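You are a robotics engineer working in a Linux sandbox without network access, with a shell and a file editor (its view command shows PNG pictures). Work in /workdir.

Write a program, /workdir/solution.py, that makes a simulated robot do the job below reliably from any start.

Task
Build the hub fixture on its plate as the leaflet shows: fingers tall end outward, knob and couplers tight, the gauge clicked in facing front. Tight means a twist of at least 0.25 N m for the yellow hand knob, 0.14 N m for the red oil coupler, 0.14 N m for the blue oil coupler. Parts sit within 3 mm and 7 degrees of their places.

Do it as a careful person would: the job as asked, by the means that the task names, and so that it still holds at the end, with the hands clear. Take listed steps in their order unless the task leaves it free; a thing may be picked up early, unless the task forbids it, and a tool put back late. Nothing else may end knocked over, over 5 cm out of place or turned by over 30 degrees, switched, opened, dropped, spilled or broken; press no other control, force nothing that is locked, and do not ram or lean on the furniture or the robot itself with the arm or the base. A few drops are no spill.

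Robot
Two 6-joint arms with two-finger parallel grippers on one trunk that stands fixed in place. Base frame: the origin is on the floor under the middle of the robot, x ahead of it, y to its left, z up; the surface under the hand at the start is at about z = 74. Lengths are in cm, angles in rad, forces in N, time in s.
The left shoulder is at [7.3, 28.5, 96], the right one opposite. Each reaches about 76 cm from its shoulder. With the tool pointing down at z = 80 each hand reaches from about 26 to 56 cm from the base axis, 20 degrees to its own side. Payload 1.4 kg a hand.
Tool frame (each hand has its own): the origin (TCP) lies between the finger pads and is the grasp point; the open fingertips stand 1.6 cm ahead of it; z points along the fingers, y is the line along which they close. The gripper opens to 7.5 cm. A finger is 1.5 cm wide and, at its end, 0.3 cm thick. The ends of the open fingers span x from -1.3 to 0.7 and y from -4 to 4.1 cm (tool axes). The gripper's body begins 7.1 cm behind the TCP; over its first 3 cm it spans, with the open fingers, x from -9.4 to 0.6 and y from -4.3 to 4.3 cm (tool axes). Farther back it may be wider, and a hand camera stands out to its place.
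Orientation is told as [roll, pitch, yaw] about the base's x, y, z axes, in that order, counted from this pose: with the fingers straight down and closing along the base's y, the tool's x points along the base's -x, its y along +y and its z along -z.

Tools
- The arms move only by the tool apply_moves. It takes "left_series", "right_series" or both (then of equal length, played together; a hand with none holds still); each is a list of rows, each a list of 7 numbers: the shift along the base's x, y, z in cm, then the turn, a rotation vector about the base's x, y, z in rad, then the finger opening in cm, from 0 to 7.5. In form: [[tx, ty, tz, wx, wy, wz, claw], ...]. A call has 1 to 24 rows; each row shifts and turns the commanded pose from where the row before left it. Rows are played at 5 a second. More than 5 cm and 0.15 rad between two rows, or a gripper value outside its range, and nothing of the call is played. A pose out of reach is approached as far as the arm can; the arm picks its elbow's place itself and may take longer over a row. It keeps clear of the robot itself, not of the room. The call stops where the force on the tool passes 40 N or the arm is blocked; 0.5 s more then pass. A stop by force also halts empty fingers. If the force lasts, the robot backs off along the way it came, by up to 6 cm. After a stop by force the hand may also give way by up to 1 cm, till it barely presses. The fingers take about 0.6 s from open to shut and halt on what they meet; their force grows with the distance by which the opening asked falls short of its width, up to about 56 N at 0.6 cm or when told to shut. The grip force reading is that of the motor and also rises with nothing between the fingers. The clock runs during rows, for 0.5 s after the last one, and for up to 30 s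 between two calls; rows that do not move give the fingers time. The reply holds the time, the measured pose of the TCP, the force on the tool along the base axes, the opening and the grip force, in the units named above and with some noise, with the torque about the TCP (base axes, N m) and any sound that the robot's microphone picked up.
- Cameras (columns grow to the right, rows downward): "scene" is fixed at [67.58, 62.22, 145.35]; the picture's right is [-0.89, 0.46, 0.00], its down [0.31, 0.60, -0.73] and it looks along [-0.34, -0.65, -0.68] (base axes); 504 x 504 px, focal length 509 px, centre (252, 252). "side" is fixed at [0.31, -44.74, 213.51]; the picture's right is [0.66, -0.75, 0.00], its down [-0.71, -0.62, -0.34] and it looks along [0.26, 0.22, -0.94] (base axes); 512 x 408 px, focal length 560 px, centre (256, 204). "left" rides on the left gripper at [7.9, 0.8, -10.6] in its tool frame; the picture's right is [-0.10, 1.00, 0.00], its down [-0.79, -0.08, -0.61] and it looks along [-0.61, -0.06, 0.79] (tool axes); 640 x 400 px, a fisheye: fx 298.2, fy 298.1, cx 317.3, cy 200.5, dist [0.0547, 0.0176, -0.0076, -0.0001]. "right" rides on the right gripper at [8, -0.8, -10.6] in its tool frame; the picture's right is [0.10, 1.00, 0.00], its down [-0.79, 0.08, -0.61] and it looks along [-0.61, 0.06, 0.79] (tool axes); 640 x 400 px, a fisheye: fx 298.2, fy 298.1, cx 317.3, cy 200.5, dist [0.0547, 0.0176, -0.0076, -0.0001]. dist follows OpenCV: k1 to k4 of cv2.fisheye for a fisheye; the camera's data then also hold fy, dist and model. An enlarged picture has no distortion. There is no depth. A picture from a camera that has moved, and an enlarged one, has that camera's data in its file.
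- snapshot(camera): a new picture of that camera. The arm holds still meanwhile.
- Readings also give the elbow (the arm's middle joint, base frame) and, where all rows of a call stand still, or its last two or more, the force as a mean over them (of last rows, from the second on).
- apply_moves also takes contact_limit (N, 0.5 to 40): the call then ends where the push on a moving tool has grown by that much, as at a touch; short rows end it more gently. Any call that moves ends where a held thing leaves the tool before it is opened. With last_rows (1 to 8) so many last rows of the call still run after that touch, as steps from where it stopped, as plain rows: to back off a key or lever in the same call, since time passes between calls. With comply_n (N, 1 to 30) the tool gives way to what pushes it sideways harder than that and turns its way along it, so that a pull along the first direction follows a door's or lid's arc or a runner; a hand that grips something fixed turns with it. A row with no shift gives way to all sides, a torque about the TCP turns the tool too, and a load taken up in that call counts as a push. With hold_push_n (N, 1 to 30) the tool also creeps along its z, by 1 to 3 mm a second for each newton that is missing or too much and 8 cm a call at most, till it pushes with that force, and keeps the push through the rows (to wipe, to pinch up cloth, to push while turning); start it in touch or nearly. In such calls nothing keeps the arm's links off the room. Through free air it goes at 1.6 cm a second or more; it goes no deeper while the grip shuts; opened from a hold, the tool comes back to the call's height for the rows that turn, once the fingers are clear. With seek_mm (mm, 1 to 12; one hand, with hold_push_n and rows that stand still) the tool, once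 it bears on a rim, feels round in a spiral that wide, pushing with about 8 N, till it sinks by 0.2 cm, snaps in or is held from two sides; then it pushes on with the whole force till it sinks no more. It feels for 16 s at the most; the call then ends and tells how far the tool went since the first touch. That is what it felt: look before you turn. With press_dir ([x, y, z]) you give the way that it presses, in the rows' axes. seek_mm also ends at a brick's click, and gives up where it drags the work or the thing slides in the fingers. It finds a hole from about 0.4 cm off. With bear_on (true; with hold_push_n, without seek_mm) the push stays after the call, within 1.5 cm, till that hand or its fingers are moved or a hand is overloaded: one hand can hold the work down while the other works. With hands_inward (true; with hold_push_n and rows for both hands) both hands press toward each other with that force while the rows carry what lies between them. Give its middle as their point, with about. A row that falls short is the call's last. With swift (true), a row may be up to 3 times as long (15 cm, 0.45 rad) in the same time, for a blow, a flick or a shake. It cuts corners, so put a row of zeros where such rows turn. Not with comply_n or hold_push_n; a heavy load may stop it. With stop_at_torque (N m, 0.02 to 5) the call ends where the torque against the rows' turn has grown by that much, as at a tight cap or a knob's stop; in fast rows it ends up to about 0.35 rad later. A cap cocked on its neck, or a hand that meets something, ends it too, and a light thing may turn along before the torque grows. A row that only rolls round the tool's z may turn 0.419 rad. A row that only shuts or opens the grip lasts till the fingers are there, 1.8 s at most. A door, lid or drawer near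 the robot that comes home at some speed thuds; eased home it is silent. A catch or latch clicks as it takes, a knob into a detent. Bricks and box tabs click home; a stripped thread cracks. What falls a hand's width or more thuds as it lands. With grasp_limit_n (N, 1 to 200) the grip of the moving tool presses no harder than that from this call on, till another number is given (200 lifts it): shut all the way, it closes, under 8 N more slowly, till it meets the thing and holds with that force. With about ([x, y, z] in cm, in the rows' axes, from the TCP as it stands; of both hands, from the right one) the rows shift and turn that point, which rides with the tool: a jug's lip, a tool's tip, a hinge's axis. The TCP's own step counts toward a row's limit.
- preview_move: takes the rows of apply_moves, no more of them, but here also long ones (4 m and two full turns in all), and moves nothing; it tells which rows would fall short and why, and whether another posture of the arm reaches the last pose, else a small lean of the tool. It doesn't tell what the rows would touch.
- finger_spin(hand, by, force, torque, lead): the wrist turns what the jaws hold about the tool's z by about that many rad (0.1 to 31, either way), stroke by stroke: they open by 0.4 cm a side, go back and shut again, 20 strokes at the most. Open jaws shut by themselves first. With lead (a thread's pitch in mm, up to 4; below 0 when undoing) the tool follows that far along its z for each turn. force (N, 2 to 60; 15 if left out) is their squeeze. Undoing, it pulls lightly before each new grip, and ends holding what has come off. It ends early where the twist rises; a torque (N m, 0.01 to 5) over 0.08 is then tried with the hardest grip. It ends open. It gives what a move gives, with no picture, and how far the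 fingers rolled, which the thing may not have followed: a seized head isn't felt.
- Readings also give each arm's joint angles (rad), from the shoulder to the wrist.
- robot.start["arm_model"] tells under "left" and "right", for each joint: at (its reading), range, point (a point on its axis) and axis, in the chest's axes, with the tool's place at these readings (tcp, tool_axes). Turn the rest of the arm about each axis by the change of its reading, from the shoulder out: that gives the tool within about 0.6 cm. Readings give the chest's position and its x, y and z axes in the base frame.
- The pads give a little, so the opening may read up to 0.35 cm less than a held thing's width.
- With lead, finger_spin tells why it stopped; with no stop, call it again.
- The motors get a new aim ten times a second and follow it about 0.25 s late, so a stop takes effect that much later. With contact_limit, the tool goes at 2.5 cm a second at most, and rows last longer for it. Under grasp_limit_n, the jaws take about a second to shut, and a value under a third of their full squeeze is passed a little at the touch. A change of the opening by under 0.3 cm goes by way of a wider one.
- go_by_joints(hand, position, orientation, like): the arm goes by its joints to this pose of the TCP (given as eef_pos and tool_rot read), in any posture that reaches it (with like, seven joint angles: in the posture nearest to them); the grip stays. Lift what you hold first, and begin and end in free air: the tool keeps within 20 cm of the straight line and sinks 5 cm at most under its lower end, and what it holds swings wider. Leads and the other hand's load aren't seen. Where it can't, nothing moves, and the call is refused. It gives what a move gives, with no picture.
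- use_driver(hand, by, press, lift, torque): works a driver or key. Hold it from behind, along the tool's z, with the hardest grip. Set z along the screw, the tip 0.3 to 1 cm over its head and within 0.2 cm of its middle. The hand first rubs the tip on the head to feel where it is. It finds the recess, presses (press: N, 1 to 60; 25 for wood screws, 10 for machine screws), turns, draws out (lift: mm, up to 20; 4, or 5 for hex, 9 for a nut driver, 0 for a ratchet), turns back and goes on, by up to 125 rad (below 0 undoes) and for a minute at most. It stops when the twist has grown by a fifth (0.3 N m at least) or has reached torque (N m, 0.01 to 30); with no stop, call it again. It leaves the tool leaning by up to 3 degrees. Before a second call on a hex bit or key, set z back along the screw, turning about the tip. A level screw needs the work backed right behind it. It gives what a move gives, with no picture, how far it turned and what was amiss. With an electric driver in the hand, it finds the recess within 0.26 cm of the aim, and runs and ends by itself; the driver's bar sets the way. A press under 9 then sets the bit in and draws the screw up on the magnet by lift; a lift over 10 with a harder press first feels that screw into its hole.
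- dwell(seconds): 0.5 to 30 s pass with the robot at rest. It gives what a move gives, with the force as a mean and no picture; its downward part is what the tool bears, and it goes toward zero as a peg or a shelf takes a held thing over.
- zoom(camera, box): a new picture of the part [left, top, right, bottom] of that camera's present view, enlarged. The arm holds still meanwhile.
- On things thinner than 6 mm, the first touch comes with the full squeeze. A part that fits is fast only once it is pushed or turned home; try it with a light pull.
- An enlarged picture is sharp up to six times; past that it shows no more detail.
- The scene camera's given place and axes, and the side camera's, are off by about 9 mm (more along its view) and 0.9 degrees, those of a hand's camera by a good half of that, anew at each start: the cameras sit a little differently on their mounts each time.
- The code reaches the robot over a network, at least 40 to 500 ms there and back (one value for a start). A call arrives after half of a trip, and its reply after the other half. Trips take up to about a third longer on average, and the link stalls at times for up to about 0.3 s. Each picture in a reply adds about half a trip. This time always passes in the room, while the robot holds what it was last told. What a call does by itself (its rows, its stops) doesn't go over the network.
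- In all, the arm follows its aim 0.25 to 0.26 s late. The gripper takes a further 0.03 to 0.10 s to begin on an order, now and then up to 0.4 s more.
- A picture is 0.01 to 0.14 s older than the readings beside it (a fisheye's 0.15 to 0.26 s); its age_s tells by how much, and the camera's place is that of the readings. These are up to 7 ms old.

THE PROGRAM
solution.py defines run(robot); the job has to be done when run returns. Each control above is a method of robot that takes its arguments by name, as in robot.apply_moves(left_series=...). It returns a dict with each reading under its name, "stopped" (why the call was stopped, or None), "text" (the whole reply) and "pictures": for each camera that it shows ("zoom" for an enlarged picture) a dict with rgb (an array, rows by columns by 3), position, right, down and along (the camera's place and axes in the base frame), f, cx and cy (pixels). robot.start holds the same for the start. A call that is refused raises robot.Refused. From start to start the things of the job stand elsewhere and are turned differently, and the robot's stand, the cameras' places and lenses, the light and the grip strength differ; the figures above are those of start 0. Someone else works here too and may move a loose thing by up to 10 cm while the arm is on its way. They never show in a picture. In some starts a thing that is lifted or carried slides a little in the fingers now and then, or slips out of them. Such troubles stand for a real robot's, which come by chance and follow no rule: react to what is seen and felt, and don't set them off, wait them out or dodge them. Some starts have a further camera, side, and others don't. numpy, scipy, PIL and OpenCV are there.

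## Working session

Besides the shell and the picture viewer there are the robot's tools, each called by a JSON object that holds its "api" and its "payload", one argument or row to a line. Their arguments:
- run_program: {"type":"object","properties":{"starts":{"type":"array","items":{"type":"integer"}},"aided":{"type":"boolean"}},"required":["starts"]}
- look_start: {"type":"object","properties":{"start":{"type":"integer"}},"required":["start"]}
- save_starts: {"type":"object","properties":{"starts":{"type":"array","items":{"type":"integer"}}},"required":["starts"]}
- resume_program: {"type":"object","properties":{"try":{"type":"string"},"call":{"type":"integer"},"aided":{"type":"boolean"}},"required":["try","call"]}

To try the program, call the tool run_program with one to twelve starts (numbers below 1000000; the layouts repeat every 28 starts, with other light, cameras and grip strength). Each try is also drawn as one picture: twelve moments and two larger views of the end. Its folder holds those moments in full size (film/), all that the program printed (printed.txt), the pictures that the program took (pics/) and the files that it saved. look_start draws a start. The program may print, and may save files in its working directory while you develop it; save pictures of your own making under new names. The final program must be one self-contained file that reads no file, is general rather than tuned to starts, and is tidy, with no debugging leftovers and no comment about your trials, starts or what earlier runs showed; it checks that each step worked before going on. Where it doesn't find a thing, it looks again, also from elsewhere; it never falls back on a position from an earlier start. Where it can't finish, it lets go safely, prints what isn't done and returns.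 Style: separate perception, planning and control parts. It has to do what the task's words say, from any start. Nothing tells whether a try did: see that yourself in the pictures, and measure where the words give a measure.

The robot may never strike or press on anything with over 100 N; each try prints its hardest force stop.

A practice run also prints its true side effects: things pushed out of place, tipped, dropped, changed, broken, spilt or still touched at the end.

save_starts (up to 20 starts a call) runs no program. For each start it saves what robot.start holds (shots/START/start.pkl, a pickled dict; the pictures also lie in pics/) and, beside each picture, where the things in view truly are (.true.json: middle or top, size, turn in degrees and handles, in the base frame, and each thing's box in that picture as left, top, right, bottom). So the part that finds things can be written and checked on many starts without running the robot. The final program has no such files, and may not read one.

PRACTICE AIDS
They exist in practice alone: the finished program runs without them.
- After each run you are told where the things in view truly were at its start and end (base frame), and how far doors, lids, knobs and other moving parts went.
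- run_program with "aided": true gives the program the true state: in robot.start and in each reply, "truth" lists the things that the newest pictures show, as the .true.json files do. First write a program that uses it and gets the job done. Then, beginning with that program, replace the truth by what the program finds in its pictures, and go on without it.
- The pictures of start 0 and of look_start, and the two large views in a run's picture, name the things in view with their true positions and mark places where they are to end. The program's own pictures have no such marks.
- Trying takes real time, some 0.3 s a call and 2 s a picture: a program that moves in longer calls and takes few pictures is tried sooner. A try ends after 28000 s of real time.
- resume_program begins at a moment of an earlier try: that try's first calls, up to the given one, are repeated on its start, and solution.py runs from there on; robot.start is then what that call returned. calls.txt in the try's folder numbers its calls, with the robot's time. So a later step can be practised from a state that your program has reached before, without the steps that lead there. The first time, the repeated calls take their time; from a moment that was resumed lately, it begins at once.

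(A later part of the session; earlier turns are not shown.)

```bash
cd /workdir; cat src/e_scene* src/f_finding* src/g_planning*
```

```text
# =============================================================================
# The scene as far as it is known
# =============================================================================

class Thing:
    """A shape at its place in the room; a part also has a kind, and the grips that have failed on it."""

    def __init__(self, shape, frame, kind=None):
        self.shape, self.kind, self.fitted, self.failed = shape, kind, False, []
        self.move(frame)

    def move(self, frame):
        corners = carry(frame, self.shape.corners)
        self.frame, self.back, self.low, self.high = frame, inverse(frame), corners.min(axis=0), corners.max(axis=0)

    @property
    def middle(self):
        return (self.low + self.high) / 2


class Scene:
    def __init__(self):
        self.fixed, self.parts = {"beam": Thing(BEAM, np.eye(4))}, []

    @property
    def plate(self):
        return self.fixed["plate"].frame

    def set_plate(self, frame):
        """Put the plate at this pose, and the things around it where they belong on the bench."""
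        self.fixed["plate"] = Thing(PLATE, frame)
        for name, (shape, x, y) in BENCH_PLAN.items():
            self.fixed[name] = Thing(shape, frame @ pose((x, y, -PLATE_THICKNESS)))

    def things(self, skip=()):
        return [thing for thing in [*self.fixed.values(), *self.parts] if thing not in skip]

    def assembly(self, frame):
        """The plate and the fitted parts as one shape in this frame, and the things that do not belong to it."""
        shape, members = Shape(1.0), [self.fixed["plate"]] + [part for part in self.parts if part.fitted]
        for member in members:
            shape.add(member.shape, inverse(frame) @ member.frame)
        return shape, self.outlines(members + [self.fixed["beam"]])

    def open_seats(self, kind):
        taken = [part.frame[:3, 3] for part in self.parts if part.kind is kind and part.fitted]
        return [seat for seat in self.plate @ SEATS[kind]
                if all(np.linalg.norm(seat[:3, 3] - place) > 1 for place in taken)]

    def level_at(self, view, pixel):
        """The height of the flat surface on which a part rests that shows at this pixel."""
        others = [part for part in self.parts if part.kind is not BODY] + [self.fixed["beam"], self.fixed["leaflet"]]
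        for level in TABLE_Z + np.array([PLATE_THICKNESS + MANIFOLD_HEIGHT, PLATE_THICKNESS + DISC_HEIGHT, RACK_HEIGHT, 1.5]):
            below = view.on_level(pixel, level + 0.7) - 0.8 * UP
            if self.room(below[None], np.zeros(1), others) < 0:
                return level
        return TABLE_Z

    def loose(self, kind):
        return [part for part in self.parts if part.kind is kind and not part.fitted]

    def room(self, points, wanted, skip=(), enough=2.0):
        """The least distance from the points to anything, less what each wants; at most enough."""
        room = min(enough, (points[:, 2] - wanted).min() - TABLE_Z)
        low, high = (points - wanted[:, None]).min(axis=0), (points + wanted[:, None]).max(axis=0)
        for thing in self.things(skip):
            if max((thing.low - high).max(), (low - thing.high).max()) < room:
                near = points[:, 2] - wanted < thing.high[2] + room
                room = thing.shape.room(carry(thing.back, points[near]), wanted[near], room)
        return room

    def outlines(self, skip=()):
        return [(thing.shape, thing.frame) for thing in self.things(skip)]

    def on_table(self, points, margin):
        local = carry(inverse(self.plate), points)[..., :2]
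        return ((local > TABLE_SPAN[0] + margin) & (local < TABLE_SPAN[1] - margin)).all(axis=-1)

    def screens(self, view, point, skip=(), width=3.0):
        """The things that may stand between a camera and what lies within width of a point."""
        eye = view.frame[:3, 3]
        line = np.linspace(point, eye, 25)
        return [(thing.shape, thing.frame) for thing in self.things([*skip, self.fixed["beam"]])
                if np.maximum(thing.low - line, line - thing.high).max(axis=1).min() < width]

    def admit(self, part):
        """Take in a part unless something else is in its place."""
        core = carry(part.frame, part.kind.middle + 0.6 * (part.kind.skin - part.kind.middle))
        free = self.room(core, np.zeros(len(core))) > 0
        if free:
            self.parts.append(part)
        return free

    def hidden(self, eye, points, skip=(), margin=0.1):
        hidden = np.zeros(len(points), bool)
        for thing in self.things(skip):
            hidden |= thing.shape.hides(carry(thing.back, eye), carry(thing.back, points), margin)
        return hidden


# =============================================================================
# Perception: finding the plate and the parts
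# =============================================================================

def table_hues(view, earlier):
    """The table's colour in this camera, if the picture shows enough of it."""
    hues = view.hues[:, ::3, ::3]
    teal = (hues[0] > 0.18) & (np.abs(hues[1]) < 0.3) & (hues[2] > 3.8)
    return np.median(hues[:, teal], axis=1) if teal.mean() > 0.2 else earlier


def find_plate(view):
    """Fit the plate where a grey patch of its size lies amid the table's colour; gives the best fit."""
    step, best = 0.5, Fit(None)
    grid = np.stack(np.meshgrid(np.arange(10, 90, step), np.arange(-60, 50, step), indexing="ij"), axis=-1)
    pixels = view.project(np.dstack([grid, np.full(grid.shape[:2], TABLE_Z + PLATE_THICKNESS)]))
    paint = np.where(view.cover([], 3), 0, view.paint("steel") - view.paint("table"))
    plan = view.sample(paint.astype(np.float32), pixels) * view.inside(pixels)
    inner, outer = (cv2.boxFilter(plan, -1, (round(width / step), round(depth / step)), normalize=False)
                    for depth, width in ((17, 26), (24, 33)))
    scores = 2 * inner - outer
    middle = grid[np.unravel_index(scores.argmax(), scores.shape)]
    for yaw in (0, -0.1, 0.1):
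        guess = upright(*middle, TABLE_Z + PLATE_THICKNESS, yaw) @ pose((0, 4, 0))
        fit = fit_shape(view, PLATE, slide_shape(view, PLATE, guess, 2.5)[0], [2, 2, 2, 0.06, 0.06, 0.1],
                        (16, 12, 8, 4, 3))
        best = max(best, fit, key=lambda fit: fit.support)
    return best


def measure_mount(view, tool):
    """Learn from the gripper's fingers in the picture how the camera sits on the hand."""
    view.screens, linkage = [], view.linkage
    fit = fit_shape(view, finger_outline(view.gap), tool, [0.6] * 3 + [0.008] * 3, (40, 24, 16, 8, 4, 3))
    note(view, "mount", [(finger_outline(view.gap), fit.frame)], fit.support)  #D
    if fit.support > 0.6:
        mount = inverse(fit.frame) @ view.frame
        slopes = np.stack([twist_of(mount @ twist(-step) @ inverse(mount)) for step in 1e-4 * np.eye(6)], 1) / 1e-4
        linkage.mount_seen = twist_of(inverse(linkage.told_mount) @ mount)
        linkage.mount_information = 0.3 * slopes.T @ fit.information @ slopes


def stiffness_in(frame, spreads):
    """A prior for a twist in this frame, from spreads along and about the axes that the frame is given in."""
    axes = np.kron(np.eye(2), frame[:3, :3])
    return axes.T @ np.diag(np.array(spreads) ** -2.0) @ axes


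def level_stiffness(frame, shift, height, lean, yaw):
    return stiffness_in(frame, [shift, shift, height, lean, lean, yaw])


def reaches_for(view, point, distance):
    """How far in pixels to look for edges, round by round, when a shape may be off by the distance."""
    return [reach for reach in (48, 24, 12, 6) if reach < distance * view.scale_at(point)] + [4, 3]


def fit_held(view, kind, held, others=()):
    """Fit a part between the pads. It may have slid down or swung about the line along which they close."""
    tool, best = view.linkage.tool(view.joints), Fit(None)
    stiffness = stiffness_in(held, [0.1, 0.06, 0.1, 0.006, 0.03, 0.01])
    stiffness[:3, :3] = level_stiffness(tool @ held, 0.06, 0.12, 1, 1)[:3, :3]
    for swing, slide in itertools.product((0, -0.15, 0.15, -0.3, 0.3), (0, 0.25, 0.5, 0.8, -0.25)):
        guess = shifted(tool @ turned(held, about_y(swing), TIP), -slide * UP)
        fit = fit_shape(view, kind.shape, guess, stiffness, reaches_for(view, guess[:3, 3], 0.3), others)
        if best.frame is None or fit.support > best.support + 0.06:
            best = fit
        if best.support > 0.68:
            break
    return best


def lookalikes(scene, colour, skip=()):
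    """The known things that may show this colour."""
    vivid = colour in ("yellow", "red", "blue", "pink")
    return [(thing.shape, thing.frame) for thing in scene.things(skip) if not vivid or thing is scene.fixed.get("leaflet")
            or thing.kind and colour in (thing.kind.colour, {GAUGE: "yellow", FINGER: "pink"}.get(thing.kind))]


def unexplained(view, scene, colour, skip=()):
    """The paint of a colour, undecided where the hand or a known thing that may have this colour is."""
    margin = round(max(3, 0.35 * view.scale_at(view.on_level(view.centre, TABLE_Z))))
    return np.where(view.cover(lookalikes(scene, colour, skip), margin), np.float32(0.5), view.paint(colour))


def match_part(view, scene, kind, guesses, radius, paint, skip=()):
    """Fit the best few of the guessed resting poses; gives a score from 0 to 1 and the pose."""
    others = scene.screens(view, guesses[0][:3, 3], skip, kind.radius + radius)
    slid = sorted((slide_shape(view, kind.shape, guess, radius, others, True, paint, kind.coloured(guess))
                   for guess in guesses), key=lambda entry: -entry[1])
    best, reaches = (0.0, guesses[0]), reaches_for(view, guesses[0][:3, 3], 0.45)
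    telling = (paint != 0.5).astype(np.float32)
    for guess, _ in slid[:4]:
        spin = 0.001 if kind.period == ROUND and lean_of(guess) < 0.1 else 0.15
        fit = fit_shape(view, kind.shape, guess, level_stiffness(guess, 0.3, 0.03, 0.003, spin), reaches, others)
        shown = min(1.0, fit.count / (0.3 * len(kind.shape.points)))
        (inside, around), decided = (filling(view, image, kind.coloured(fit.frame))[:, 0] for image in (paint, telling))
        score = shown * (fit.support + inside - around) / (1 + max(0.2, decided.mean()))
        best = max(best, (score, fit.frame), key=lambda entry: entry[0])
    return (best[0], turn_by_holes(view, best[1])) if kind is BODY else best


def hole_radius(view, frame, hole):
    """The radius of the dark core of a hole in the body's top, or None if it is not in plain sight."""
    radii, angles = np.arange(0.025, 0.9, 0.05), np.arange(24) * 15 * DEG
    rings = np.dstack([hole + radii[:, None, None] * np.c_[np.cos(angles), np.sin(angles)], np.full((18, 24), DISC_HEIGHT)])
    points, eye = carry(inverse(view.frame) @ frame, rings), carry(inverse(frame), view.frame[:3, 3])
    pixels = view.pixels(points)
    if (not view.inside(pixels).all() or view.screened(points[-1]).any()
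            or BODY.shape.hides(eye, rings[-1] + 0.15 * UP, 0.1).any()):
        return None
    reds = view.sample(view.tone, pixels)[..., 0]
    around, core = np.median(reds[-2:]), np.median(reds[4:8])
    dark = (reds[8:15] < (around + core) / 2).mean(axis=1)
    return 0.4 + 0.05 * dark.sum() if around - core > 0.12 else None


def turn_by_holes(view, frame):
    """The body looks alike after a quarter turn, but its dowel holes are wider than its pin holes."""
    radii = [hole_radius(view, frame, hole) for hole in DOWEL_HOLES + PIN_HOLES]
    log("holes", [radius and round(float(radius), 3) for radius in radii])  #D
    evidence = sum(sign * (radius - 0.54) for sign, radius in zip((1, 1, -1, -1), radii) if radius)
    return frame @ upright(0, 0, 0, math.pi / 2) if evidence < -0.02 else frame


def rests_at(view, pixel, kind, standing, level):
    """The resting poses of a kind on this level whose middle shows at the pixel."""
    return [shifted(rest, (*view.on_level(pixel, level + carry(rest, kind.middle)[2])[:2], level))
            for rest in kind.rests(standing)]


def seeds(view, scene, colour, free, reach):
    """The innermost pixel and the area in cm2 of each patch of a colour in the free part of the picture."""
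    paint = (view.paint(colour) > 0.7) & free
    _, labels, stats, _ = cv2.connectedComponentsWithStats(paint.astype(np.uint8))
    depth = cv2.distanceTransform(np.pad(paint, 1).astype(np.uint8), cv2.DIST_L2, 3)[1:-1, 1:-1]
    for index in np.flatnonzero(stats[1:, cv2.CC_STAT_AREA] >= 12) + 1:
        left, top, width, height, area = stats[index]
        window = np.s_[top:top + height, left:left + width]
        inner = np.where(labels[window] == index, depth[window], 0)
        rows, columns = np.nonzero(inner >= 0.8 * inner.max())
        pixel = np.array([left + columns[len(rows) // 2], top + rows[len(rows) // 2]], float)
        point = view.on_level(pixel, TABLE_Z + 2)
        if (inner.max() > 1.5 and view.inside(pixel, 6) and scene.on_table(point, 0.3)
                and np.linalg.norm(point - view.frame[:3, 3]) < reach):
            yield pixel, area / view.scale_at(point) ** 2


def identify(view, scene, pixel, kinds, skip=()):
    """The kind and the resting pose that explain the patch at this pixel best, with their score."""
    paint, best = unexplained(view, scene, kinds[0].colour, skip), (0.0, None, None)
    for standing in (True, False):
        for kind in (kind for kind in kinds if standing or kind is not BODY):
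            rests = rests_at(view, pixel, kind, standing, scene.level_at(view, pixel))
            score, frame = match_part(view, scene, kind, rests, 0.6 * kind.radius + 1.0, paint, skip)
            best = max(best, (score - 0.05 * (not standing), frame, kind), key=lambda entry: entry[0])
        if best[0] > 0.78:
            break
    return best


def strange_patches(view, scene, kinds, reach):
    """Patches within reach of the camera that nothing known explains, each with the kinds that it may be of."""
    for colour in ("yellow", "red", "blue", "mauve", "black", "steel"):
        telltale = "pink" if colour == "mauve" else colour
        if any(kind.colour == colour for kind in kinds):
            free = ~view.cover(lookalikes(scene, telltale), 4)
            for pixel, area in sorted(seeds(view, scene, telltale, free, reach), key=lambda seed: -seed[1]):
                if not view.cover(lookalikes(scene, telltale), 3)[int(pixel[1]), int(pixel[0])]:
                    yield pixel, [kind for kind in kinds if kind.colour == colour
                                  and 0.25 * kind.radius ** 2 < area < 5 * kind.radius * max(kind.radius, kind.height)]


def find_leaflet(views, scene):
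    """The leaflet's pose, from where behind the plate no view shows bare table."""
    step = 0.5
    grid = np.stack(np.meshgrid(np.arange(0, 50, step), np.arange(-60, 60, step), indexing="ij"), axis=-1)
    points = carry(scene.plate, np.dstack([grid, np.full(grid.shape[:2], -PLATE_THICKNESS)]))
    bare = np.zeros(grid.shape[:2], np.float32)
    for view in views:
        pixels = view.project(points)
        near = view.inside(pixels) & (np.linalg.norm(points - view.frame[:3, 3], axis=2) < 60)
        bare += near * view.sample(view.paint("table"), pixels)
        view.forget()
    bare, best = np.minimum(bare / 2, 1), (-np.inf, None)
    rim = np.array([(0, y, -1, 0) for y in range(-20, 21)]
                   + [(x, 20.5 * sign, 0, sign) for x in range(1, 14) for sign in (1, -1)])
    spots = grid[16:60, 60:180].reshape(-1, 2)
    for yaw in np.arange(-24, 25, 2) * DEG:
        inner, outer = ((spots[:, None] + (rim[:, :2] + side * rim[:, 2:]) @ about_z(yaw)[:2, :2].T - grid[0, 0]) / step
                        for side in (-0.8, 0.8))
        scores = (View.sample(bare, outer[..., ::-1]) - View.sample(bare, inner[..., ::-1])).mean(axis=1)
        best = max(best, (scores.max(), upright(*spots[scores.argmax()], -PLATE_THICKNESS, yaw)),
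                   key=lambda entry: entry[0])
    log("leaflet", best[0], best[1][:2, 3], yaw_of(best[1]) / DEG)  #D
    return scene.plate @ best[1] if best[0] > 0.4 else None


# =============================================================================
# Planning: postures, routes and viewpoints
# =============================================================================

CAMERA_TILT = 37.6 * DEG
PARKED = np.array([-0.35, -0.25, 1.6, 1.5, 1.57, 0.0])


def tool_pose(position, yaw, tilt=0.0):
    """Fingers down, their back toward yaw, their tips swung that way by tilt."""
    return pose(position, about_z(yaw) @ about_y(-tilt) @ TOOL_DOWN)


def posture_room(scene, linkage, joints, gap, load=None, skip=(), enough=2.0):
    """The room that is left around the arm, the hand and its load (points in the tool frame)."""
    tool = linkage.tool(joints)
    points, wanted = hand_skin(round(gap * 2 + 0.49) / 2)
    room = scene.room(carry(tool, points), wanted, skip, enough)
    if load is not None:
        room = scene.room(carry(tool, load), np.zeros(len(load)), skip, room)
    limbs = linkage.limbs(joints)
    return scene.room(limbs, np.full(len(limbs), 5.0), skip, room)


def joint_line(start, end, step=0.1):
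    return list(np.linspace(start, end, 1 + max(1, math.ceil(np.abs(end - start).max() / step)))[1:])


def plan_route(scene, linkage, start, goal, gap, load=None, skip=()):
    """A joint path that rises as far as it must to keep clear of everything; else the one with most room."""
    def raised(joints, height):
        tool = linkage.tool(joints)
        inward = unit((linkage.shoulder - tool[:3, 3]) * (1, 1, 0))
        for share in (0, 0.2, 0.4, 0.7):
            higher = linkage.joints(shifted(tool, height * (UP + share * inward)))
            if joint_margin(higher) > 0:
                return higher
        return np.clip(joints - (0, height / 50, 0, 0, 0, 0), JOINT_LOW, JOINT_HIGH)

    def room(joints):
        return posture_room(scene, linkage, joints, gap, load, skip, 2.5)

    wanted, best = min(2.5, room(start), room(goal)) - 0.2, (-np.inf, None)
    for height in (0, 4, 8, 13, 19):
        corners = [start, raised(start, height), raised(goal, height), goal] if height else [start, goal]
        path = sum((joint_line(*leg) for leg in zip(corners, corners[1:])), [])
        least = min(room(joints) for before, after in zip([start] + path, path)
                    for joints in ((before + after) / 2, after))
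        if least >= wanted:
            return path
        best = max(best, (least, path), key=lambda entry: entry[0])
    return best[1]


def plan_view(scene, linkage, target, distance, elevation, swing, gap=OPEN, skip=()):
    """Joints for a clear look at the target: as nearly as may be from this elevation and this far off the arm's heading."""
    heading = math.atan2(*(target - linkage.shoulder)[1::-1])
    choices = itertools.product(np.arange(-12, 13) * 15 * DEG, np.arange(35, 106, 10) * DEG, (1.0, 1.25, 0.85))
    for turn_by, rise, scale in sorted(choices, key=lambda choice: abs(choice[0] - swing)
                                       + 2.5 * abs(choice[1] - elevation) + 2 * abs(choice[2] - 1)):
        azimuth = heading + turn_by
        eye = target + scale * distance * about_z(azimuth) @ (-math.cos(rise), 0, math.sin(rise))
        tool = tool_pose((0, 0, 0), azimuth, math.pi / 2 - rise - CAMERA_TILT + 20 * DEG)
        tool = shifted(tool, eye - carry(tool, linkage.mount[:3, 3]))
        joints = linkage.joints(tool)
        if (joint_margin(joints) > 0.08 and tool[2, 3] > TABLE_Z + 10
                and np.linalg.norm((tool[:3, 3] - linkage.shoulder)[:2]) > 20
                and not scene.hidden(eye, target[None], skip)[0]
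                and posture_room(scene, linkage, joints, gap, enough=2.5) >= 2.5):
            return joints
    return None
```

```bash
cd /workdir; cat src/h_grasps* src/i_arm*
```

```text
# =============================================================================
# Planning: how to hold a part on its way
# =============================================================================

PAD = np.array([(0.5, 0, 1.8), (0.1, 0, 1.8), (-1.3, 0, 0.84), (-3.05, 0, -1.13), (0.55, 0, -1.13)])
TILTS = np.array([-36, -28, -20, -10, 0, 8, 16, 24, 29, 34, 39, 44, 49, 55, 62]) * DEG
HOVER = 5.5
SHORT_END = (0, 0.72)
EARLY = 0.4

Grip = collections.namedtuple("Grip", "tool width cost")
Hold = collections.namedtuple("Hold", "arm grip site frame opening cost")
Move = collections.namedtuple("Move", "cost take leave")
NO_MOVE = Move(np.inf, None, None)


def by_cost(entry):
    return entry.cost


def pad_on(point, yaw, tilt):
    """The tool pose at which the lower end of the pads has the height of the point and lies around it."""
    frame = tool_pose((0, 0, 0), 0, tilt)
    x, _, z = carry(frame, PAD).T
    level = z.min() + 0.6
    crossings = [x[a] + (x[b] - x[a]) * (level - z[a]) / (z[b] - z[a])
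                 for a, b in zip(range(5), (1, 2, 3, 4, 0)) if (z[a] < level) != (z[b] < level)]
    return upright(*point, yaw) @ shifted(frame, (-np.mean(crossings), 0, -z.min()))


def grips(kind, frame):
    """The ways to take a part that rests in this pose, as tool poses in the part's own frame."""
    standing = frame[2, 2] > 0.9
    if abs(frame[2, 2]) < 0.9 and kind.period != FULL:
        sides = [(frame[:3, :3].T @ np.cross(UP, frame[:3, 2]) * sign, 0) for sign in (1, -1)]
    else:
        step = {ROUND: FULL, FULL: 90 * DEG, math.pi: 15 * DEG}.get(kind.period, kind.period)
        sides = [(about_z(angle)[:, 1], index % 2) for index, angle in enumerate(np.arange(0, kind.period or 1, step))]
    for closing, across in sides:
        way, lengthwise = frame[:3, :3] @ closing, kind is FINGER and across
        purchases = [SHORT_END] if lengthwise else kind.purchases
        for rank, (x, z) in enumerate(purchases if abs(way[2]) < 0.3 else ()):
            if standing:
                point = carry(frame, (x, 0, z))
            else:
                point = carry(frame, (x, 0, z + 0.2 if lengthwise else min(z + 0.7, kind.height - 0.6)))
                point[2] = max(point[2] - 1.0, carry(frame, kind.shape.corners)[:, 2].min() + 0.17)
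            for tilt in TILTS:
                tool = pad_on(point, math.atan2(-way[0], way[1]), tilt)
                yield Grip(inverse(frame) @ tool, kind.widths[across], 2.5 * lengthwise + 0.35 * rank)


def posture_cost(linkage, tool, least=0.04):
    """How ill a pose suits the arm; infinite if a joint comes nearer to its end than the least margin."""
    joints = linkage.joints(tool)
    margin = joint_margin(joints)
    if margin < least:
        return np.inf
    return 4 * max(0, 0.25 - margin) + 3 * max(0, 1.0 - joints[2]) + 0.15 * abs(joints[5]) + 0.3 * abs(joints[4] - 1.57)


class Site:
    """A place where a part is taken or left, with the poses that will do there and what each costs.

    A finger may be taken a little askew. Light parts may be let go early, to slide the last bit into their seats.
    """

    def __init__(self, scene, kind, frame, part=None, seat=False):
        self.scene, self.kind, self.frame, self.part = scene, kind, frame, part
        self.rise, self.care = (max(4, RIMS[kind][0] + 2.5), 1.0) if seat else (HOVER, 0.3)
        self.skip = [part] + [other for other in scene.loose(kind) if np.linalg.norm((other.frame - frame)[:3, 3]) < 2]
        self.screwed = seat and kind in TIGHT
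        spins = np.arange(0, FULL, 15 * DEG if self.screwed else kind.period or 15 * DEG) if abs(frame[2, 2]) > 0.9 else [0]
        self.variants = [(frame @ upright(0, 0, 0, spin), 0.0) for spin in spins]
        if seat and not self.screwed and kind not in (BODY, GAUGE):
            self.variants += [(shifted(variant, EARLY * UP), 0.7) for variant, _ in self.variants]
        if kind is FINGER and seat:
            self.variants += [(frame @ pose(EARLY * UP, about_x(roll * DEG)), 0.45 * abs(roll))
                              for roll in (-3, 3, -6, 6, -9, 9)]
        elif kind is FINGER and part and frame[2, 2] > 0.9:
            self.variants = [(frame @ pose(0.01 * abs(roll) * UP, about_z(yaw * DEG) @ about_x(roll * DEG)),
                              0.07 * abs(yaw) + 0.2 * abs(roll))
                             for yaw, roll in itertools.product((0, -10, 10, -20, 20), (0, -6, 6))]

    def hold(self, arm, grip, limit=np.inf):
        """The best way for this arm to stand here with this grip, if there is one that costs less than the limit."""
        ranked, best = [], None
        failures = sum(np.abs(failed - grip.tool).max() < 0.3 for failed in (self.part.failed if self.part else ()))
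        for frame, cost in self.variants:
            tool = frame @ grip.tool
            tilt = math.acos(min(1.0, -tool[2, 2]))
            cost += grip.cost + 0.8 * failures + self.care * (0.8 * tilt + 3 * max(0, tilt - 0.6))
            if tilt < 1.16 and cost < limit:
                ranked.append((cost + posture_cost(arm.linkage, tool), frame, tool))
        for cost, frame, tool in sorted(ranked, key=lambda entry: entry[0]):
            if cost >= limit:
                break
            cost += 0.3 * posture_cost(arm.linkage, shifted(tool, self.rise * UP), 0.0)
            cost += self.turning_cost(arm.linkage, tool, grip.width) if self.screwed else 0
            for spare in (1.8, 1.1, 0.6) if self.part else (0.7,):
                opening = min(OPEN, grip.width + spare)
                room = self.room(arm.linkage, tool, opening) if cost < limit else -1
                if room > 0 and not self.part:
                    room = posture_room(self.scene, arm.linkage, arm.linkage.joints(tool), grip.width, skip=self.skip,
                                        enough=room)
                total = cost + 4 * (0.25 - room) + bool(self.part) * 0.7 * (1.8 - spare)
                if room > -0.03 and total < limit:
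                    best, limit = Hold(arm, grip, self, frame, opening, total), total
                if room >= 0.25:
                    break
        return best

    def turning_cost(self, linkage, tool, width):
        """How ill it suits the arm to swing to and fro about the part's axis."""
        cost = 0
        for angle in (-30 * DEG, 30 * DEG):
            swung = turned(tool, about_z(angle), self.frame[:3, 3])
            cost += 0.4 * posture_cost(linkage, swung)
            if cost < np.inf and posture_room(self.scene, linkage, linkage.joints(swung), width + 1.7,
                                              skip=self.skip, enough=0.1) < 0:
                return np.inf
        return cost

    def holds(self, arms, frame):
        """The holds here, the best first, for the grips of a part that was taken from a rest like this frame."""
        holds = (self.hold(arm, grip) for arm, grip in itertools.product(arms, grips(self.kind, frame)))
        return sorted((hold for hold in holds if hold), key=by_cost)

    def room(self, linkage, tool, opening):
        """The room that the hand has on its way straight down to this pose."""
        room = 0.25
        for height in (0, 1.2, 2.5, 4, 6, 8, 10, 12):
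            if height <= self.rise and room > -0.03:
                room = posture_room(self.scene, linkage, linkage.joints(shifted(tool, height * UP)), opening,
                                    skip=self.skip, enough=room)
        return room


def best_pair(holds, site, limit=np.inf):
    """The cheapest move that joins one of the holds with the same grip at another site."""
    best = NO_MOVE
    for hold in holds:
        other = site.hold(hold.arm, hold.grip, limit - hold.cost)
        if other:
            limit = hold.cost + other.cost
            best = Move(limit, hold, other) if hold.site.part else Move(limit, other, hold)
    return best


def free_spots(scene, part):
    """Places on the table, well away from everything, where the part could stand for a while."""
    grid = np.stack(np.meshgrid(np.arange(-20, 12, 2.0), np.arange(-56, 46, 2.0)), axis=-1).reshape(-1, 2)
    spots = carry(scene.plate, np.c_[grid, np.full(len(grid), -PLATE_THICKNESS)])
    room = np.full(len(spots), 9.0)
    for thing in scene.things([part]):
        room = np.minimum(room, np.linalg.norm(np.maximum(0, np.maximum(thing.low - spots, spots - thing.high))[:, :2],
                                               axis=1))
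    room -= part.kind.radius
    usable = (room > 1.3) & scene.on_table(spots, part.kind.radius + 2.5)
    return spots[usable], room[usable]


def handy_spots(scene, part, arms, near, count):
    """A few free spots, apart from each other, that suit these arms and are not far from a point."""
    spots, room = free_spots(scene, part)
    unease = 0.6 * np.maximum(0, 4.5 - room) + 0.02 * np.linalg.norm(spots - near, axis=1)
    for arm in arms:
        unease += 0.1 * np.abs(np.linalg.norm((spots - arm.linkage.shoulder)[:, :2], axis=1) - 40)
    for _ in range(min(count, len(spots))):
        spot = spots[unease.argmin()]
        unease[np.linalg.norm(spots - spot, axis=1) < 5] += 2
        yield spot


def plan_relay(takes, leaves, limit):
    """A move to a spot on the table from which the part can go on well; its cost is that of both moves."""
    best, part = NO_MOVE, takes[0].site.part
    scene, kind = takes[0].site.scene, part.kind
    for first, second in itertools.product(*({hold.arm.side: hold.arm for hold in holds}.values()
                                             for holds in (takes, leaves))):
        fetch, bring = ([hold for hold in holds if hold.arm is arm][:5]
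                        for holds, arm in ((takes, first), (leaves, second)))
        for spot in handy_spots(scene, part, (first, second), leaves[0].frame[:3, 3], 3):
            for yaw in np.arange(0, kind.period if kind.period > 1 else 0.1, 30 * DEG):
                down, up = (Site(scene, kind, upright(*spot, yaw), part=taken) for taken in (None, part))
                down.variants, up.variants = [[entry for entry in down.variants if not entry[1]]] * 2
                move = best_pair(fetch, down, limit - bring[0].cost)
                cost = move.cost + best_pair(bring, up, limit - move.cost).cost if move.take else np.inf
                if cost < limit:
                    best, limit = move._replace(cost=cost), cost
    return best


def plan_move(arms, parts, target, relays=True):
    """The best move of one of the parts to the target, or to the table first if that serves better."""
    sources = [Site(target.scene, part.kind, part.frame, part=part) for part in parts]
    leaves, best = target.holds(arms, target.frame), NO_MOVE
    for source in sources:
        holds = leaves if source.frame[2, 2] > 0.9 else target.holds(arms, source.frame)
        best = min(best, best_pair(holds, source, best.cost), key=by_cost)
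    if relays and leaves and best.cost > leaves[0].cost + 1.5:
        for source in sources:
            takes = source.holds(arms, source.frame)
            if takes:
                best = min(best, plan_relay(takes, leaves, best.cost - 0.8), key=by_cost)
            if best.take and best.leave.site is not target and best.cost < leaves[0].cost + 2.5:
                break
    return best


# =============================================================================
# Control: one arm with its gripper and camera
# =============================================================================

RUN_UP = np.array([0.012, 0, 0, 0, 0.012, 0.012])
TIP = np.array([0.0, 0.0, 1.2])
FRICTION_LAG = np.array([0.005, 0.013, 0.007, 0.006, 0.006, 0.005])


class Trouble(Exception):
    """A step that cannot be done as planned."""


class Stopped(Trouble):
    """The robot has cut a call short."""


def told_tool(reply, side):
    rotation = Rotation.from_euler("xyz", reply[side + "_tool_rot"]).as_matrix() @ TOOL_DOWN
    return pose(reply[side + "_eef_pos"], rotation)


class Arm:
    """Moves an arm along joint paths, leading each joint by the lag that its friction causes."""

    def __init__(self, robot, side):
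        self.robot, self.side = robot, side
        self.lens = View(robot.start["pictures"][side])
        self.linkage = Linkage(side, inverse(told_tool(robot.start, side)) @ self.lens.given)
        self._read(robot.start)
        self.opening, self.table_hues = OPEN, table_hues(self.lens, np.float32((0.42, 0.04, 4.9)))
        self.point, self.lift, self.sag, self.sounds = TIP, 0.0, np.zeros(6), 0
        self.resume()

    def _read(self, reply):
        self.reply = reply
        self.joints = self.linkage.told_joints(told_tool(reply, self.side))
        self.gap = reply[self.side + "_finger_gap"]

    @property
    def tool(self):
        return self.linkage.tool(self.joints)

    @property
    def torque(self):
        """The torque on the tool about the upright, in N m."""
        return self.reply[self.side + "_wrist_torque"][2]

    def resume(self):
        """Go on from where the arm stands, as the robot does after it has cut a call short."""
        self.command, self.heading = self.joints.copy(), np.zeros(6)

    def _rows(self, start, end):
        """The fewest even steps between two joint commands that rows can take."""
        for count in itertools.count(1):
            aims = np.linspace(start, end, count + 1)
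            tools = [self.linkage.told_pose(aim) for aim in aims]
            steps = np.array([np.r_[(after - before)[:3, 3], turn_vector(after[:3, :3] @ before[:3, :3].T)]
                              for before, after in zip(tools, tools[1:])])
            if (np.linalg.norm(steps.reshape(-1, 2, 3), axis=2) < (4.9, 0.148)).all():
                return [step + [float(self.opening)] for step in steps.tolist()], list(aims[1:])

    def play(self, commands, **options):
        """Send joint commands as rows."""
        pieces = [self._rows(start, end) for start, end in zip([self.command] + list(commands), commands)]
        rows, aims = (sum(lists, []) for lists in zip(*pieces))
        for first in range(0, len(rows), 24):
            self._read(self.robot.apply_moves(**{self.side + "_series": rows[first:first + 24]}, **options))
            self.command = aims[min(first + 24, len(rows)) - 1]
            self.sounds += bool(self.reply.get("heard"))
            if self.reply["stopped"]:
                self.resume()
                raise Stopped(self.reply["stopped"])

    def follow(self, path, free=True, **options):
        """Go through the joint readings of the path; in free air the sag is learnt on the way."""
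        if min(map(joint_margin, path)) < min(-0.03, joint_margin(self.joints) - 0.03):
            raise Trouble(f"a pose is out of the {self.side} arm's reach")
        commands, last = [], self.joints
        for joints in path:
            self.heading = np.where(np.abs(joints - last) > 0.001, np.sign(joints - last), self.heading)
            lead = self.linkage.give(joints, self.point, self.lift * UP) if self.lift else 0
            commands.append(np.clip(joints + self.sag + lead + FRICTION_LAG * self.heading,
                                    JOINT_LOW - (0, 0, 0.1, 0, 0, 0), JOINT_HIGH))
            last = joints
        self.play(commands + commands[-1:], **options)
        if free and np.abs(last - self.joints).max() > 0.06:
            log("  resume", last - self.joints)  #D
            self.resume()
        elif free:
            self.sag += 0.6 * (last - self.joints)

    def glide(self, tool, step=2.0, **options):
        """Go to a pose of the tool in a straight line."""
        start = self.tool
        shift, swing = np.linalg.norm(twist_of(inverse(start) @ tool).reshape(2, 3), axis=1)
        count = max(1, math.ceil(max(shift / step, swing / 0.1)))
        self.follow([self.linkage.joints(blend(start, tool, (index + 1) / count)) for index in range(count)], **options)

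    def descend(self, tool, high, low=0.0, step=0.45, free=True):
        """Come straight down from high above a pose to low above it.

        The joints that stand still on the way down are first run up to their places from one side.
        """
        def above(height):
            return self.linkage.joints(shifted(tool, height * UP))

        lift = max(0.0, min(0.7, tool[2, 3] + high - self.tool[2, 3]))
        path = [self.linkage.joints(shifted(self.tool, lift * UP))]
        path += [above(high) - share * RUN_UP for share in (1, 0.5, 0)]
        path += [above(height) for height in np.linspace(high, low, 1 + math.ceil((high - low) / step))[1:]]
        self.follow(path, free=free)

    def rise(self, height):
        """Go straight up, as far as the arm's reach lets it."""
        path = [self.linkage.joints(shifted(self.tool, up * UP)) for up in np.linspace(0, height, 1 + math.ceil(height))[1:]]
        least = min(0.0, joint_margin(self.joints) - 0.02)
        path = list(itertools.takewhile(lambda joints: joint_margin(joints) > least, path))
        if path:
            self.follow(path)

    def grip(self, opening, force=200):
        self.opening = float(np.clip(opening, 0, OPEN))
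        self.play([self.command] * 3, grasp_limit_n=force)

    def look(self, point=None, width=10.0):
        """A picture of the hand's camera, enlarged to about this width around the point if one is given."""
        if point is None:
            picture = self.robot.snapshot(camera=self.side)["pictures"][self.side]
        else:
            whole = self.lens
            whole.frame = self.linkage.camera(self.joints)
            size = np.array([whole.width, whole.height])
            half = 0.5 * width * whole.focal[0] / np.linalg.norm(point - whole.frame[:3, 3])
            half = int(np.clip(half, 40, size.min() / 2))
            centre = np.clip(whole.project(point), half, size - half).astype(int)
            box = [*(centre - half).tolist(), *(centre + half).tolist()]
            picture = self.robot.zoom(camera=self.side, box=box)["pictures"]["zoom"]
        view = View(picture)
        self.table_hues = table_hues(view, self.table_hues)
        view.linkage, view.gap, view.table_hues = self.linkage, self.gap, self.table_hues
        view.joints = self.linkage.told_joints(view.given @ inverse(self.linkage.told_mount))
        view.locate()
        return view
```

```bash
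cd /workdir; cat src/k_job* src/l_handling*
```

```text
# =============================================================================
# The job
# =============================================================================

SURE = 0.56
BENCH_SPOTS = [(-2, 20), (12, 8), (10, 33), (-4, 40), (-18, 30), (-16, 8),
               (-16, -14), (-3, -25), (12, -17), (12, -38), (-3, -44), (-18, -38)]


class Workshop:
    """Both arms and the scene: moving about, looking and calibrating."""

    def __init__(self, robot):
        self.arms = [Arm(robot, "right"), Arm(robot, "left")]
        self.scene, self.sightings, self.views, self.busy = Scene(), [], [], None

    def travel(self, arm, goal, load=None, skip=()):
        """Take an arm through free air, with the other one out of the way."""
        if self.busy not in (None, arm):
            self.park(self.busy)
        self.busy = arm
        for _ in range(3):
            gap = max(arm.gap, arm.opening)
            arm.follow(plan_route(self.scene, arm.linkage, arm.joints, goal, gap, load, skip))
            if np.abs(arm.joints - goal).max() < 0.06:
                return
        raise Trouble(f"the {arm.side} arm does not get where it should")

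    def park(self, arm):
        self.busy = None
        self.travel(arm, PARKED)
        self.busy = None

    def note_plate(self, view, fit):
        if fit.support > 0.55 and fit.count > 200:
            self.sightings.append(Sighting(view.linkage, view.joints, inverse(view.frame) @ fit.frame, fit.information))
            plate = self.scene.plate if "plate" in self.scene.fixed else upright(
                *fit.frame[:2, 3], TABLE_Z + PLATE_THICKNESS, yaw_of(fit.frame))
            self.scene.set_plate(calibrate([arm.linkage for arm in self.arms], self.sightings, plate, 2))
            return True
        return False

    def sight_plate(self, arm):
        view = arm.look()
        self.views.append(view)
        fit = Fit(None)
        if "plate" in self.scene.fixed:
            fit = fit_shape(view, PLATE, self.scene.plate, [1] * 3 + [0.03] * 3, (16, 8, 4, 3))
        if fit.support < 0.7:
            fit = max(fit, find_plate(view), key=lambda fit: fit.support * fit.count)
        view.forget()
        note(view, "plate", [(PLATE, fit.frame)], fit.support, fit.count)  #D
        return self.note_plate(view, fit)

    def first_sight(self, arm):
        """Look round from high above the table until the plate shows, and measure the camera's mount."""
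        linkage, seen = arm.linkage, False
        for attempt, (y, x) in enumerate(itertools.product((-8, -22, 8), (40, 33, 47))):
            if "plate" in self.scene.fixed:
                joints = plan_view(self.scene, linkage, carry(self.scene.plate, (0, -4, 0.5)), 36, 60 * DEG,
                                   0.2 * attempt * (-1) ** attempt)
            else:
                joints = linkage.joints(tool_pose((x, y, 99), 0.3 * linkage.mirror, 0.25))
            if joints is not None:
                self.travel(arm, joints)
                if not linkage.mount_information.any():
                    measure_mount(arm.look(carry(arm.tool, (0, 0, -0.5)), 14), arm.tool)
                seen = self.sight_plate(arm) or seen
                if seen and linkage.mount_information.any():
                    return
        raise Trouble(f"the {arm.side} camera does not find the plate")

    def set_up(self, arm):
        """Calibrate an arm by views of the plate from all round."""
        self.first_sight(arm)
        for distance, elevation, swing in ((32, 65, 0), (27, 75, 50), (30, 80, 105), (26, 50, 30), (25, 80, 0),
                                           (26, 50, -30), (27, 75, -50), (30, 80, -105)):
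            joints = plan_view(self.scene, arm.linkage, carry(self.scene.plate, (0, -4, 0.5)),
                               distance, elevation * DEG, swing * DEG)
            if joints is not None:
                self.travel(arm, joints)
                self.sight_plate(arm)

    def missing(self):
        return [kind for kind, count in COUNTS.items() if sum(part.kind is kind for part in self.scene.parts) < count]

    def scan(self, arm, reach=40):
        """Zoom in on whatever this camera shows that is not known yet, and take in the parts among it."""
        scene, view = self.scene, arm.look()
        for pixel, kinds in strange_patches(view, scene, self.missing(), reach):
            kinds = [kind for kind in kinds if kind in self.missing()]
            point = view.on_level(pixel, scene.level_at(view, pixel) + 1.5)
            if not kinds:
                continue
            close = arm.look(point, max(9, 3.6 * max(kind.radius for kind in kinds)))
            score, frame, kind = identify(close, scene, close.project(point), kinds)
            note(close, "scan", [(kind.shape, frame)] if kind else [], kind and kind.name, score)  #D
            if score > SURE:
                scene.admit(Thing(kind.shape, frame, kind))

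    def sweep(self, spots, swing=0.0, elevation=85 * DEG):
        """Look down at spots of the bench, given in the plate's axes, while parts are missing."""
        for x, y in spots:
            target = carry(self.scene.plate, (x, y, 0.5))
            for arm in sorted(self.arms, key=lambda arm: np.linalg.norm(target - arm.linkage.shoulder)
                              - 8 * (arm is self.busy)) if self.missing() else ():
                heading = math.atan2(*(target - arm.linkage.shoulder)[1::-1])
                joints = plan_view(self.scene, arm.linkage, target, 30, elevation, swing - heading,
                                   skip=self.scene.things([self.scene.fixed["beam"]]))
                if joints is not None:
                    self.travel(arm, joints)
                    self.scan(arm)
                    break

    def survey(self):
        right, left = self.arms
        scene = self.scene
        self.park(left)
        self.set_up(right)
        self.set_up(left)
        for view in self.views:
            view.locate()
        leaflet = find_leaflet(self.views, scene)
        if leaflet is not None:
            scene.fixed["leaflet"] = Thing(LEAFLET, leaflet)
        self.views = []
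        for kind in (RED_COUPLER, BLUE_COUPLER, GAUGE):
            seat = scene.fixed["rack"].frame @ pose((0, RACK_SEATS[kind.name], RACK_HEIGHT))
            scene.parts.append(Thing(kind.shape, seat, kind))
        self.search()

    def search(self, near=None):
        """Look for the parts that are missing: first round a point, then all over the bench, from side after side."""
        if near is not None:
            x, y = carry(inverse(self.scene.plate), near)[:2]
            self.sweep([(x, y), (x - 7, y + 9), (x + 7, y + 9), (x + 7, y - 9), (x - 7, y - 9)])
        for swing, elevation in ((0, 85), (50, 70), (-50, 70)):
            self.sweep(BENCH_SPOTS, swing * DEG, elevation * DEG)
        log("missing", [kind.name for kind in self.missing()])  #D


class Load:
    """A part in a hand: its pose in the tool frame as last seen, and as it was taken."""

    def __init__(self, part, hold, held):
        self.part, self.kind, self.arm, self.grip, self.width = part, part.kind, hold.arm, hold.grip, hold.grip.width
        self.origin, self.held, self.taken = part.frame, held, held

    @property
    def frame(self):
        return self.arm.tool @ self.held

    def tool_for(self, frame, height=0.0):
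        return shifted(frame, height * UP) @ inverse(self.held)

    def height_over(self, frame):
        return self.frame[2, 3] - frame[2, 3]

    @property
    def gripped(self):
        return -0.45 < self.arm.gap - self.width < 0.2


class Handler(Workshop):
    """Taking parts up and putting them down."""

    def __init__(self, robot):
        super().__init__(robot)
        self.load, self.last_seen = None, None

    def forget(self, part):
        self.last_seen = part.middle
        self.scene.parts.remove(part)

    def refind(self, arm, part):
        """Look closely at a loose part and take over where it is now; one that is gone is forgotten."""
        kind = part.kind
        view = arm.look(part.middle, max(7, 2.8 * kind.radius))
        paint = unexplained(view, self.scene, kind.colour, [part])
        score, frame = match_part(view, self.scene, kind, [part.frame], 1.3, paint, [part])
        if score < 0.78:
            other = identify(view, self.scene, view.project(part.middle), [kind], [part])[:2]
            log("  other", score, other[0], lean_of(other[1]) / DEG if other[0] else 0)  #D
            score, frame = other if other[0] > score + 0.04 else (score, frame)
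        note(view, "refind", [(kind.shape, frame)], score)  #D
        log("refind", kind.name, score, twist_of(inverse(part.frame) @ frame))  #D
        if score < SURE - 0.06:
            self.forget(part)
            raise Trouble(f"the {kind.name} is not where it was")
        part.move(frame)

    def take(self, hold):
        """Pick a part up. Gives False, with the hand still empty, if the part's place calls for a new plan."""
        arm, part, kind, planned = hold.arm, hold.site.part, hold.site.kind, hold.site.frame
        squared = inverse(planned) @ hold.frame
        arm.opening = hold.opening
        self.travel(arm, arm.linkage.joints(shifted(hold.frame @ hold.grip.tool, hold.site.rise * UP)))
        self.refind(arm, part)
        tool = part.frame @ squared @ hold.grip.tool
        shift, swing = np.linalg.norm(twist_of(inverse(planned) @ part.frame).reshape(2, 3), axis=1)
        if (shift > 1.0 or swing > 0.15 or joint_margin(arm.linkage.joints(tool)) < 0.02
                or hold.site.room(arm.linkage, tool, hold.opening) < -0.08):
            return False
        clear = max(1.0, part.high[2] + 0.5 - carry(tool, PAD)[:, 2].min())
        arm.glide(shifted(tool, clear * UP))
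        for high in (clear, 1.0, 1.0):
            arm.descend(tool, high, step=0.6)
            miss = carry(inverse(tool), carry(arm.tool, TIP)) - TIP
            log("  at grasp", miss, turn_vector(arm.tool[:3, :3] @ tool[:3, :3].T) / DEG)  #D
            if np.abs(miss).max() > 0.6 or np.abs(miss).max() < 0.2:
                break
        if np.abs(miss).max() > 0.35:
            raise Trouble(f"the fingers do not get round the {kind.name}")
        arm.grip(0, kind.force)
        log("gripped", kind.name, arm.gap, arm.reply[arm.side + "_finger_force"])  #D
        held = inverse(arm.tool) @ part.frame @ squared
        held[1, 3] = inverse(hold.grip.tool)[1, 3]
        load = Load(part, hold, held)
        if not load.gripped:
            arm.grip(hold.opening, kind.force)
            raise Trouble(f"the {kind.name} is not between the pads")
        self.load, arm.point, arm.lift = load, carry(held, kind.middle), kind.weight
        arm.glide(shifted(arm.tool, hold.site.rise * UP), 1.5)
        self.sight_load()
        return True

    def sight_load(self, view=None):
        """See how the load sits in the hand."""
        load = self.load
        view = view or load.arm.look(carry(load.frame, load.kind.middle), max(6, 2.8 * load.kind.radius))
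        tool = view.linkage.tool(view.joints)
        fit = fit_held(view, load.kind, load.taken, self.scene.screens(view, carry(tool, TIP), [load.part]))
        note(view, "held", [(load.kind.shape, fit.frame)], fit.support, fit.count)  #D
        log("held", fit.support, fit.count, (fit.frame - tool @ load.taken)[:3, 3], turn_vector((inverse(tool) @ fit.frame)[:3, :3] @ load.taken[:3, :3].T) / DEG, load.arm.gap)  #D
        if fit.support > 0.45:
            load.held = inverse(tool) @ fit.frame
            if np.linalg.norm((load.held - load.taken)[:3, 3]) > 0.15:
                load.taken = load.held
        load.part.move(tool @ load.held)
        if not load.gripped or fit.support < 0.3:
            raise Trouble(f"the {load.kind.name} is not in the hand as it should be")

    def bring(self, frame, height):
        """Carry the load to this height above a pose."""
        load, linkage = self.load, self.load.arm.linkage
        if (min(joint_margin(linkage.joints(load.tool_for(frame, rise))) for rise in (0, height)) < 0
                or posture_room(self.scene, linkage, linkage.joints(load.tool_for(frame)), load.width,
                                skip=[load.part], enough=0) < -0.3):
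            raise Trouble(f"the {load.kind.name} cannot be put there as it is held")
        self.travel(load.arm, linkage.joints(load.tool_for(frame, height + 1.2)),
                    carry(load.held, load.kind.skin), [load.part])
        load.arm.descend(load.tool_for(frame, height), 1.2)
        load.part.move(load.frame)

    def release(self, opening, rise):
        """Stop pushing, let go and rise clear."""
        load, arm = self.load, self.load.arm
        arm.lift = 0.0
        arm.follow([arm.joints], free=False)
        load.part.move(load.frame)
        arm.grip(opening, load.kind.force)
        self.load = None
        arm.rise(rise)

    def set_down(self, frame, opening):
        """Let the load rest in this pose on the table."""
        load = self.load
        self.bring(frame, 1.5)
        self.sight_load()
        load.arm.descend(load.tool_for(frame), 1.5, -0.5, free=False)
        log("set down", (load.frame - frame)[:3, 3], load.arm.reply[load.arm.side + "_ft_force"])  #D
        rests = shifted(frame, (load.frame - frame)[:3, 3] * (1, 1, 0))
        self.release(opening, HOVER)
        load.part.move(rests)

    def put_aside(self):
        """Put the load on a free spot of the table, upright if that can be done, else as it hangs in the hand."""
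        load, arm = self.load, self.load.arm
        grip = load.grip._replace(tool=inverse(load.held))
        for rotation in (np.eye(3), load.origin[:3, :3], load.frame[:3, :3]):
            lift = -(load.kind.shape.corners @ rotation.T)[:, 2].min() * UP
            for spot in handy_spots(self.scene, load.part, [arm], load.frame[:3, 3], 4):
                for yaw in np.array([0, 45, -45, 90, -90, 135, -135, 180]) * DEG:
                    site = Site(self.scene, load.kind, pose(spot + lift, about_z(yaw) @ rotation))
                    site.skip.append(load.part)
                    hold = site.hold(arm, grip, 4)
                    if hold:
                        return self.set_down(hold.frame, hold.opening + 0.5)
        raise Trouble(f"there is no place to put the {load.kind.name} down")

    def abandon(self):
        """Give up a load that is gone or hangs in an unknown way: let go of what is left low over the table."""
        load, arm = self.load, self.load.arm
        self.load, arm.lift = None, 0.0
        load.part.move(load.frame)
        self.forget(load.part)
        if arm.gap > 0.4:
            for spot in handy_spots(self.scene, load.part, [arm], arm.tool[:3, 3], 1):
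                heading = math.atan2(*(spot - arm.linkage.shoulder)[1::-1])
                low = pad_on(spot + 0.6 * load.kind.height * UP, heading, 15 * DEG)
                self.last_seen = spot
                self.travel(arm, arm.linkage.joints(shifted(low, HOVER * UP)))
                arm.glide(low, 1.0, free=False)
        arm.grip(min(OPEN, load.width + 1.0))

    def recover(self):
        """After trouble: get the hand clear, put down what it still holds, and look for what has gone astray."""
        load = self.load
        if load:
            try:
                load.arm.lift = load.kind.weight
                load.arm.grip(0, load.kind.force)
                if load.gripped:
                    load.arm.rise(self.clearance(load))
                    self.sight_load()
                    self.put_aside()
            except Trouble as trouble:
                log("!! while putting aside:", trouble)  #D
            if self.load:
                self.abandon()
        if self.busy:
            self.busy.rise(max(2.0, TABLE_Z + 14 - self.busy.tool[2, 3]))
        near, self.last_seen = self.last_seen, None
        if near is not None:
            self.search(near)

    def clearance(self, load):
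        """How far the load must rise to come free of the fixture."""
        on_stud = np.linalg.norm((load.frame - self.scene.plate)[:2, 3]) < 1.5
        return max(2.5, on_stud * (STUD_HEIGHT + 1.5 - load.height_over(self.scene.plate)))
```

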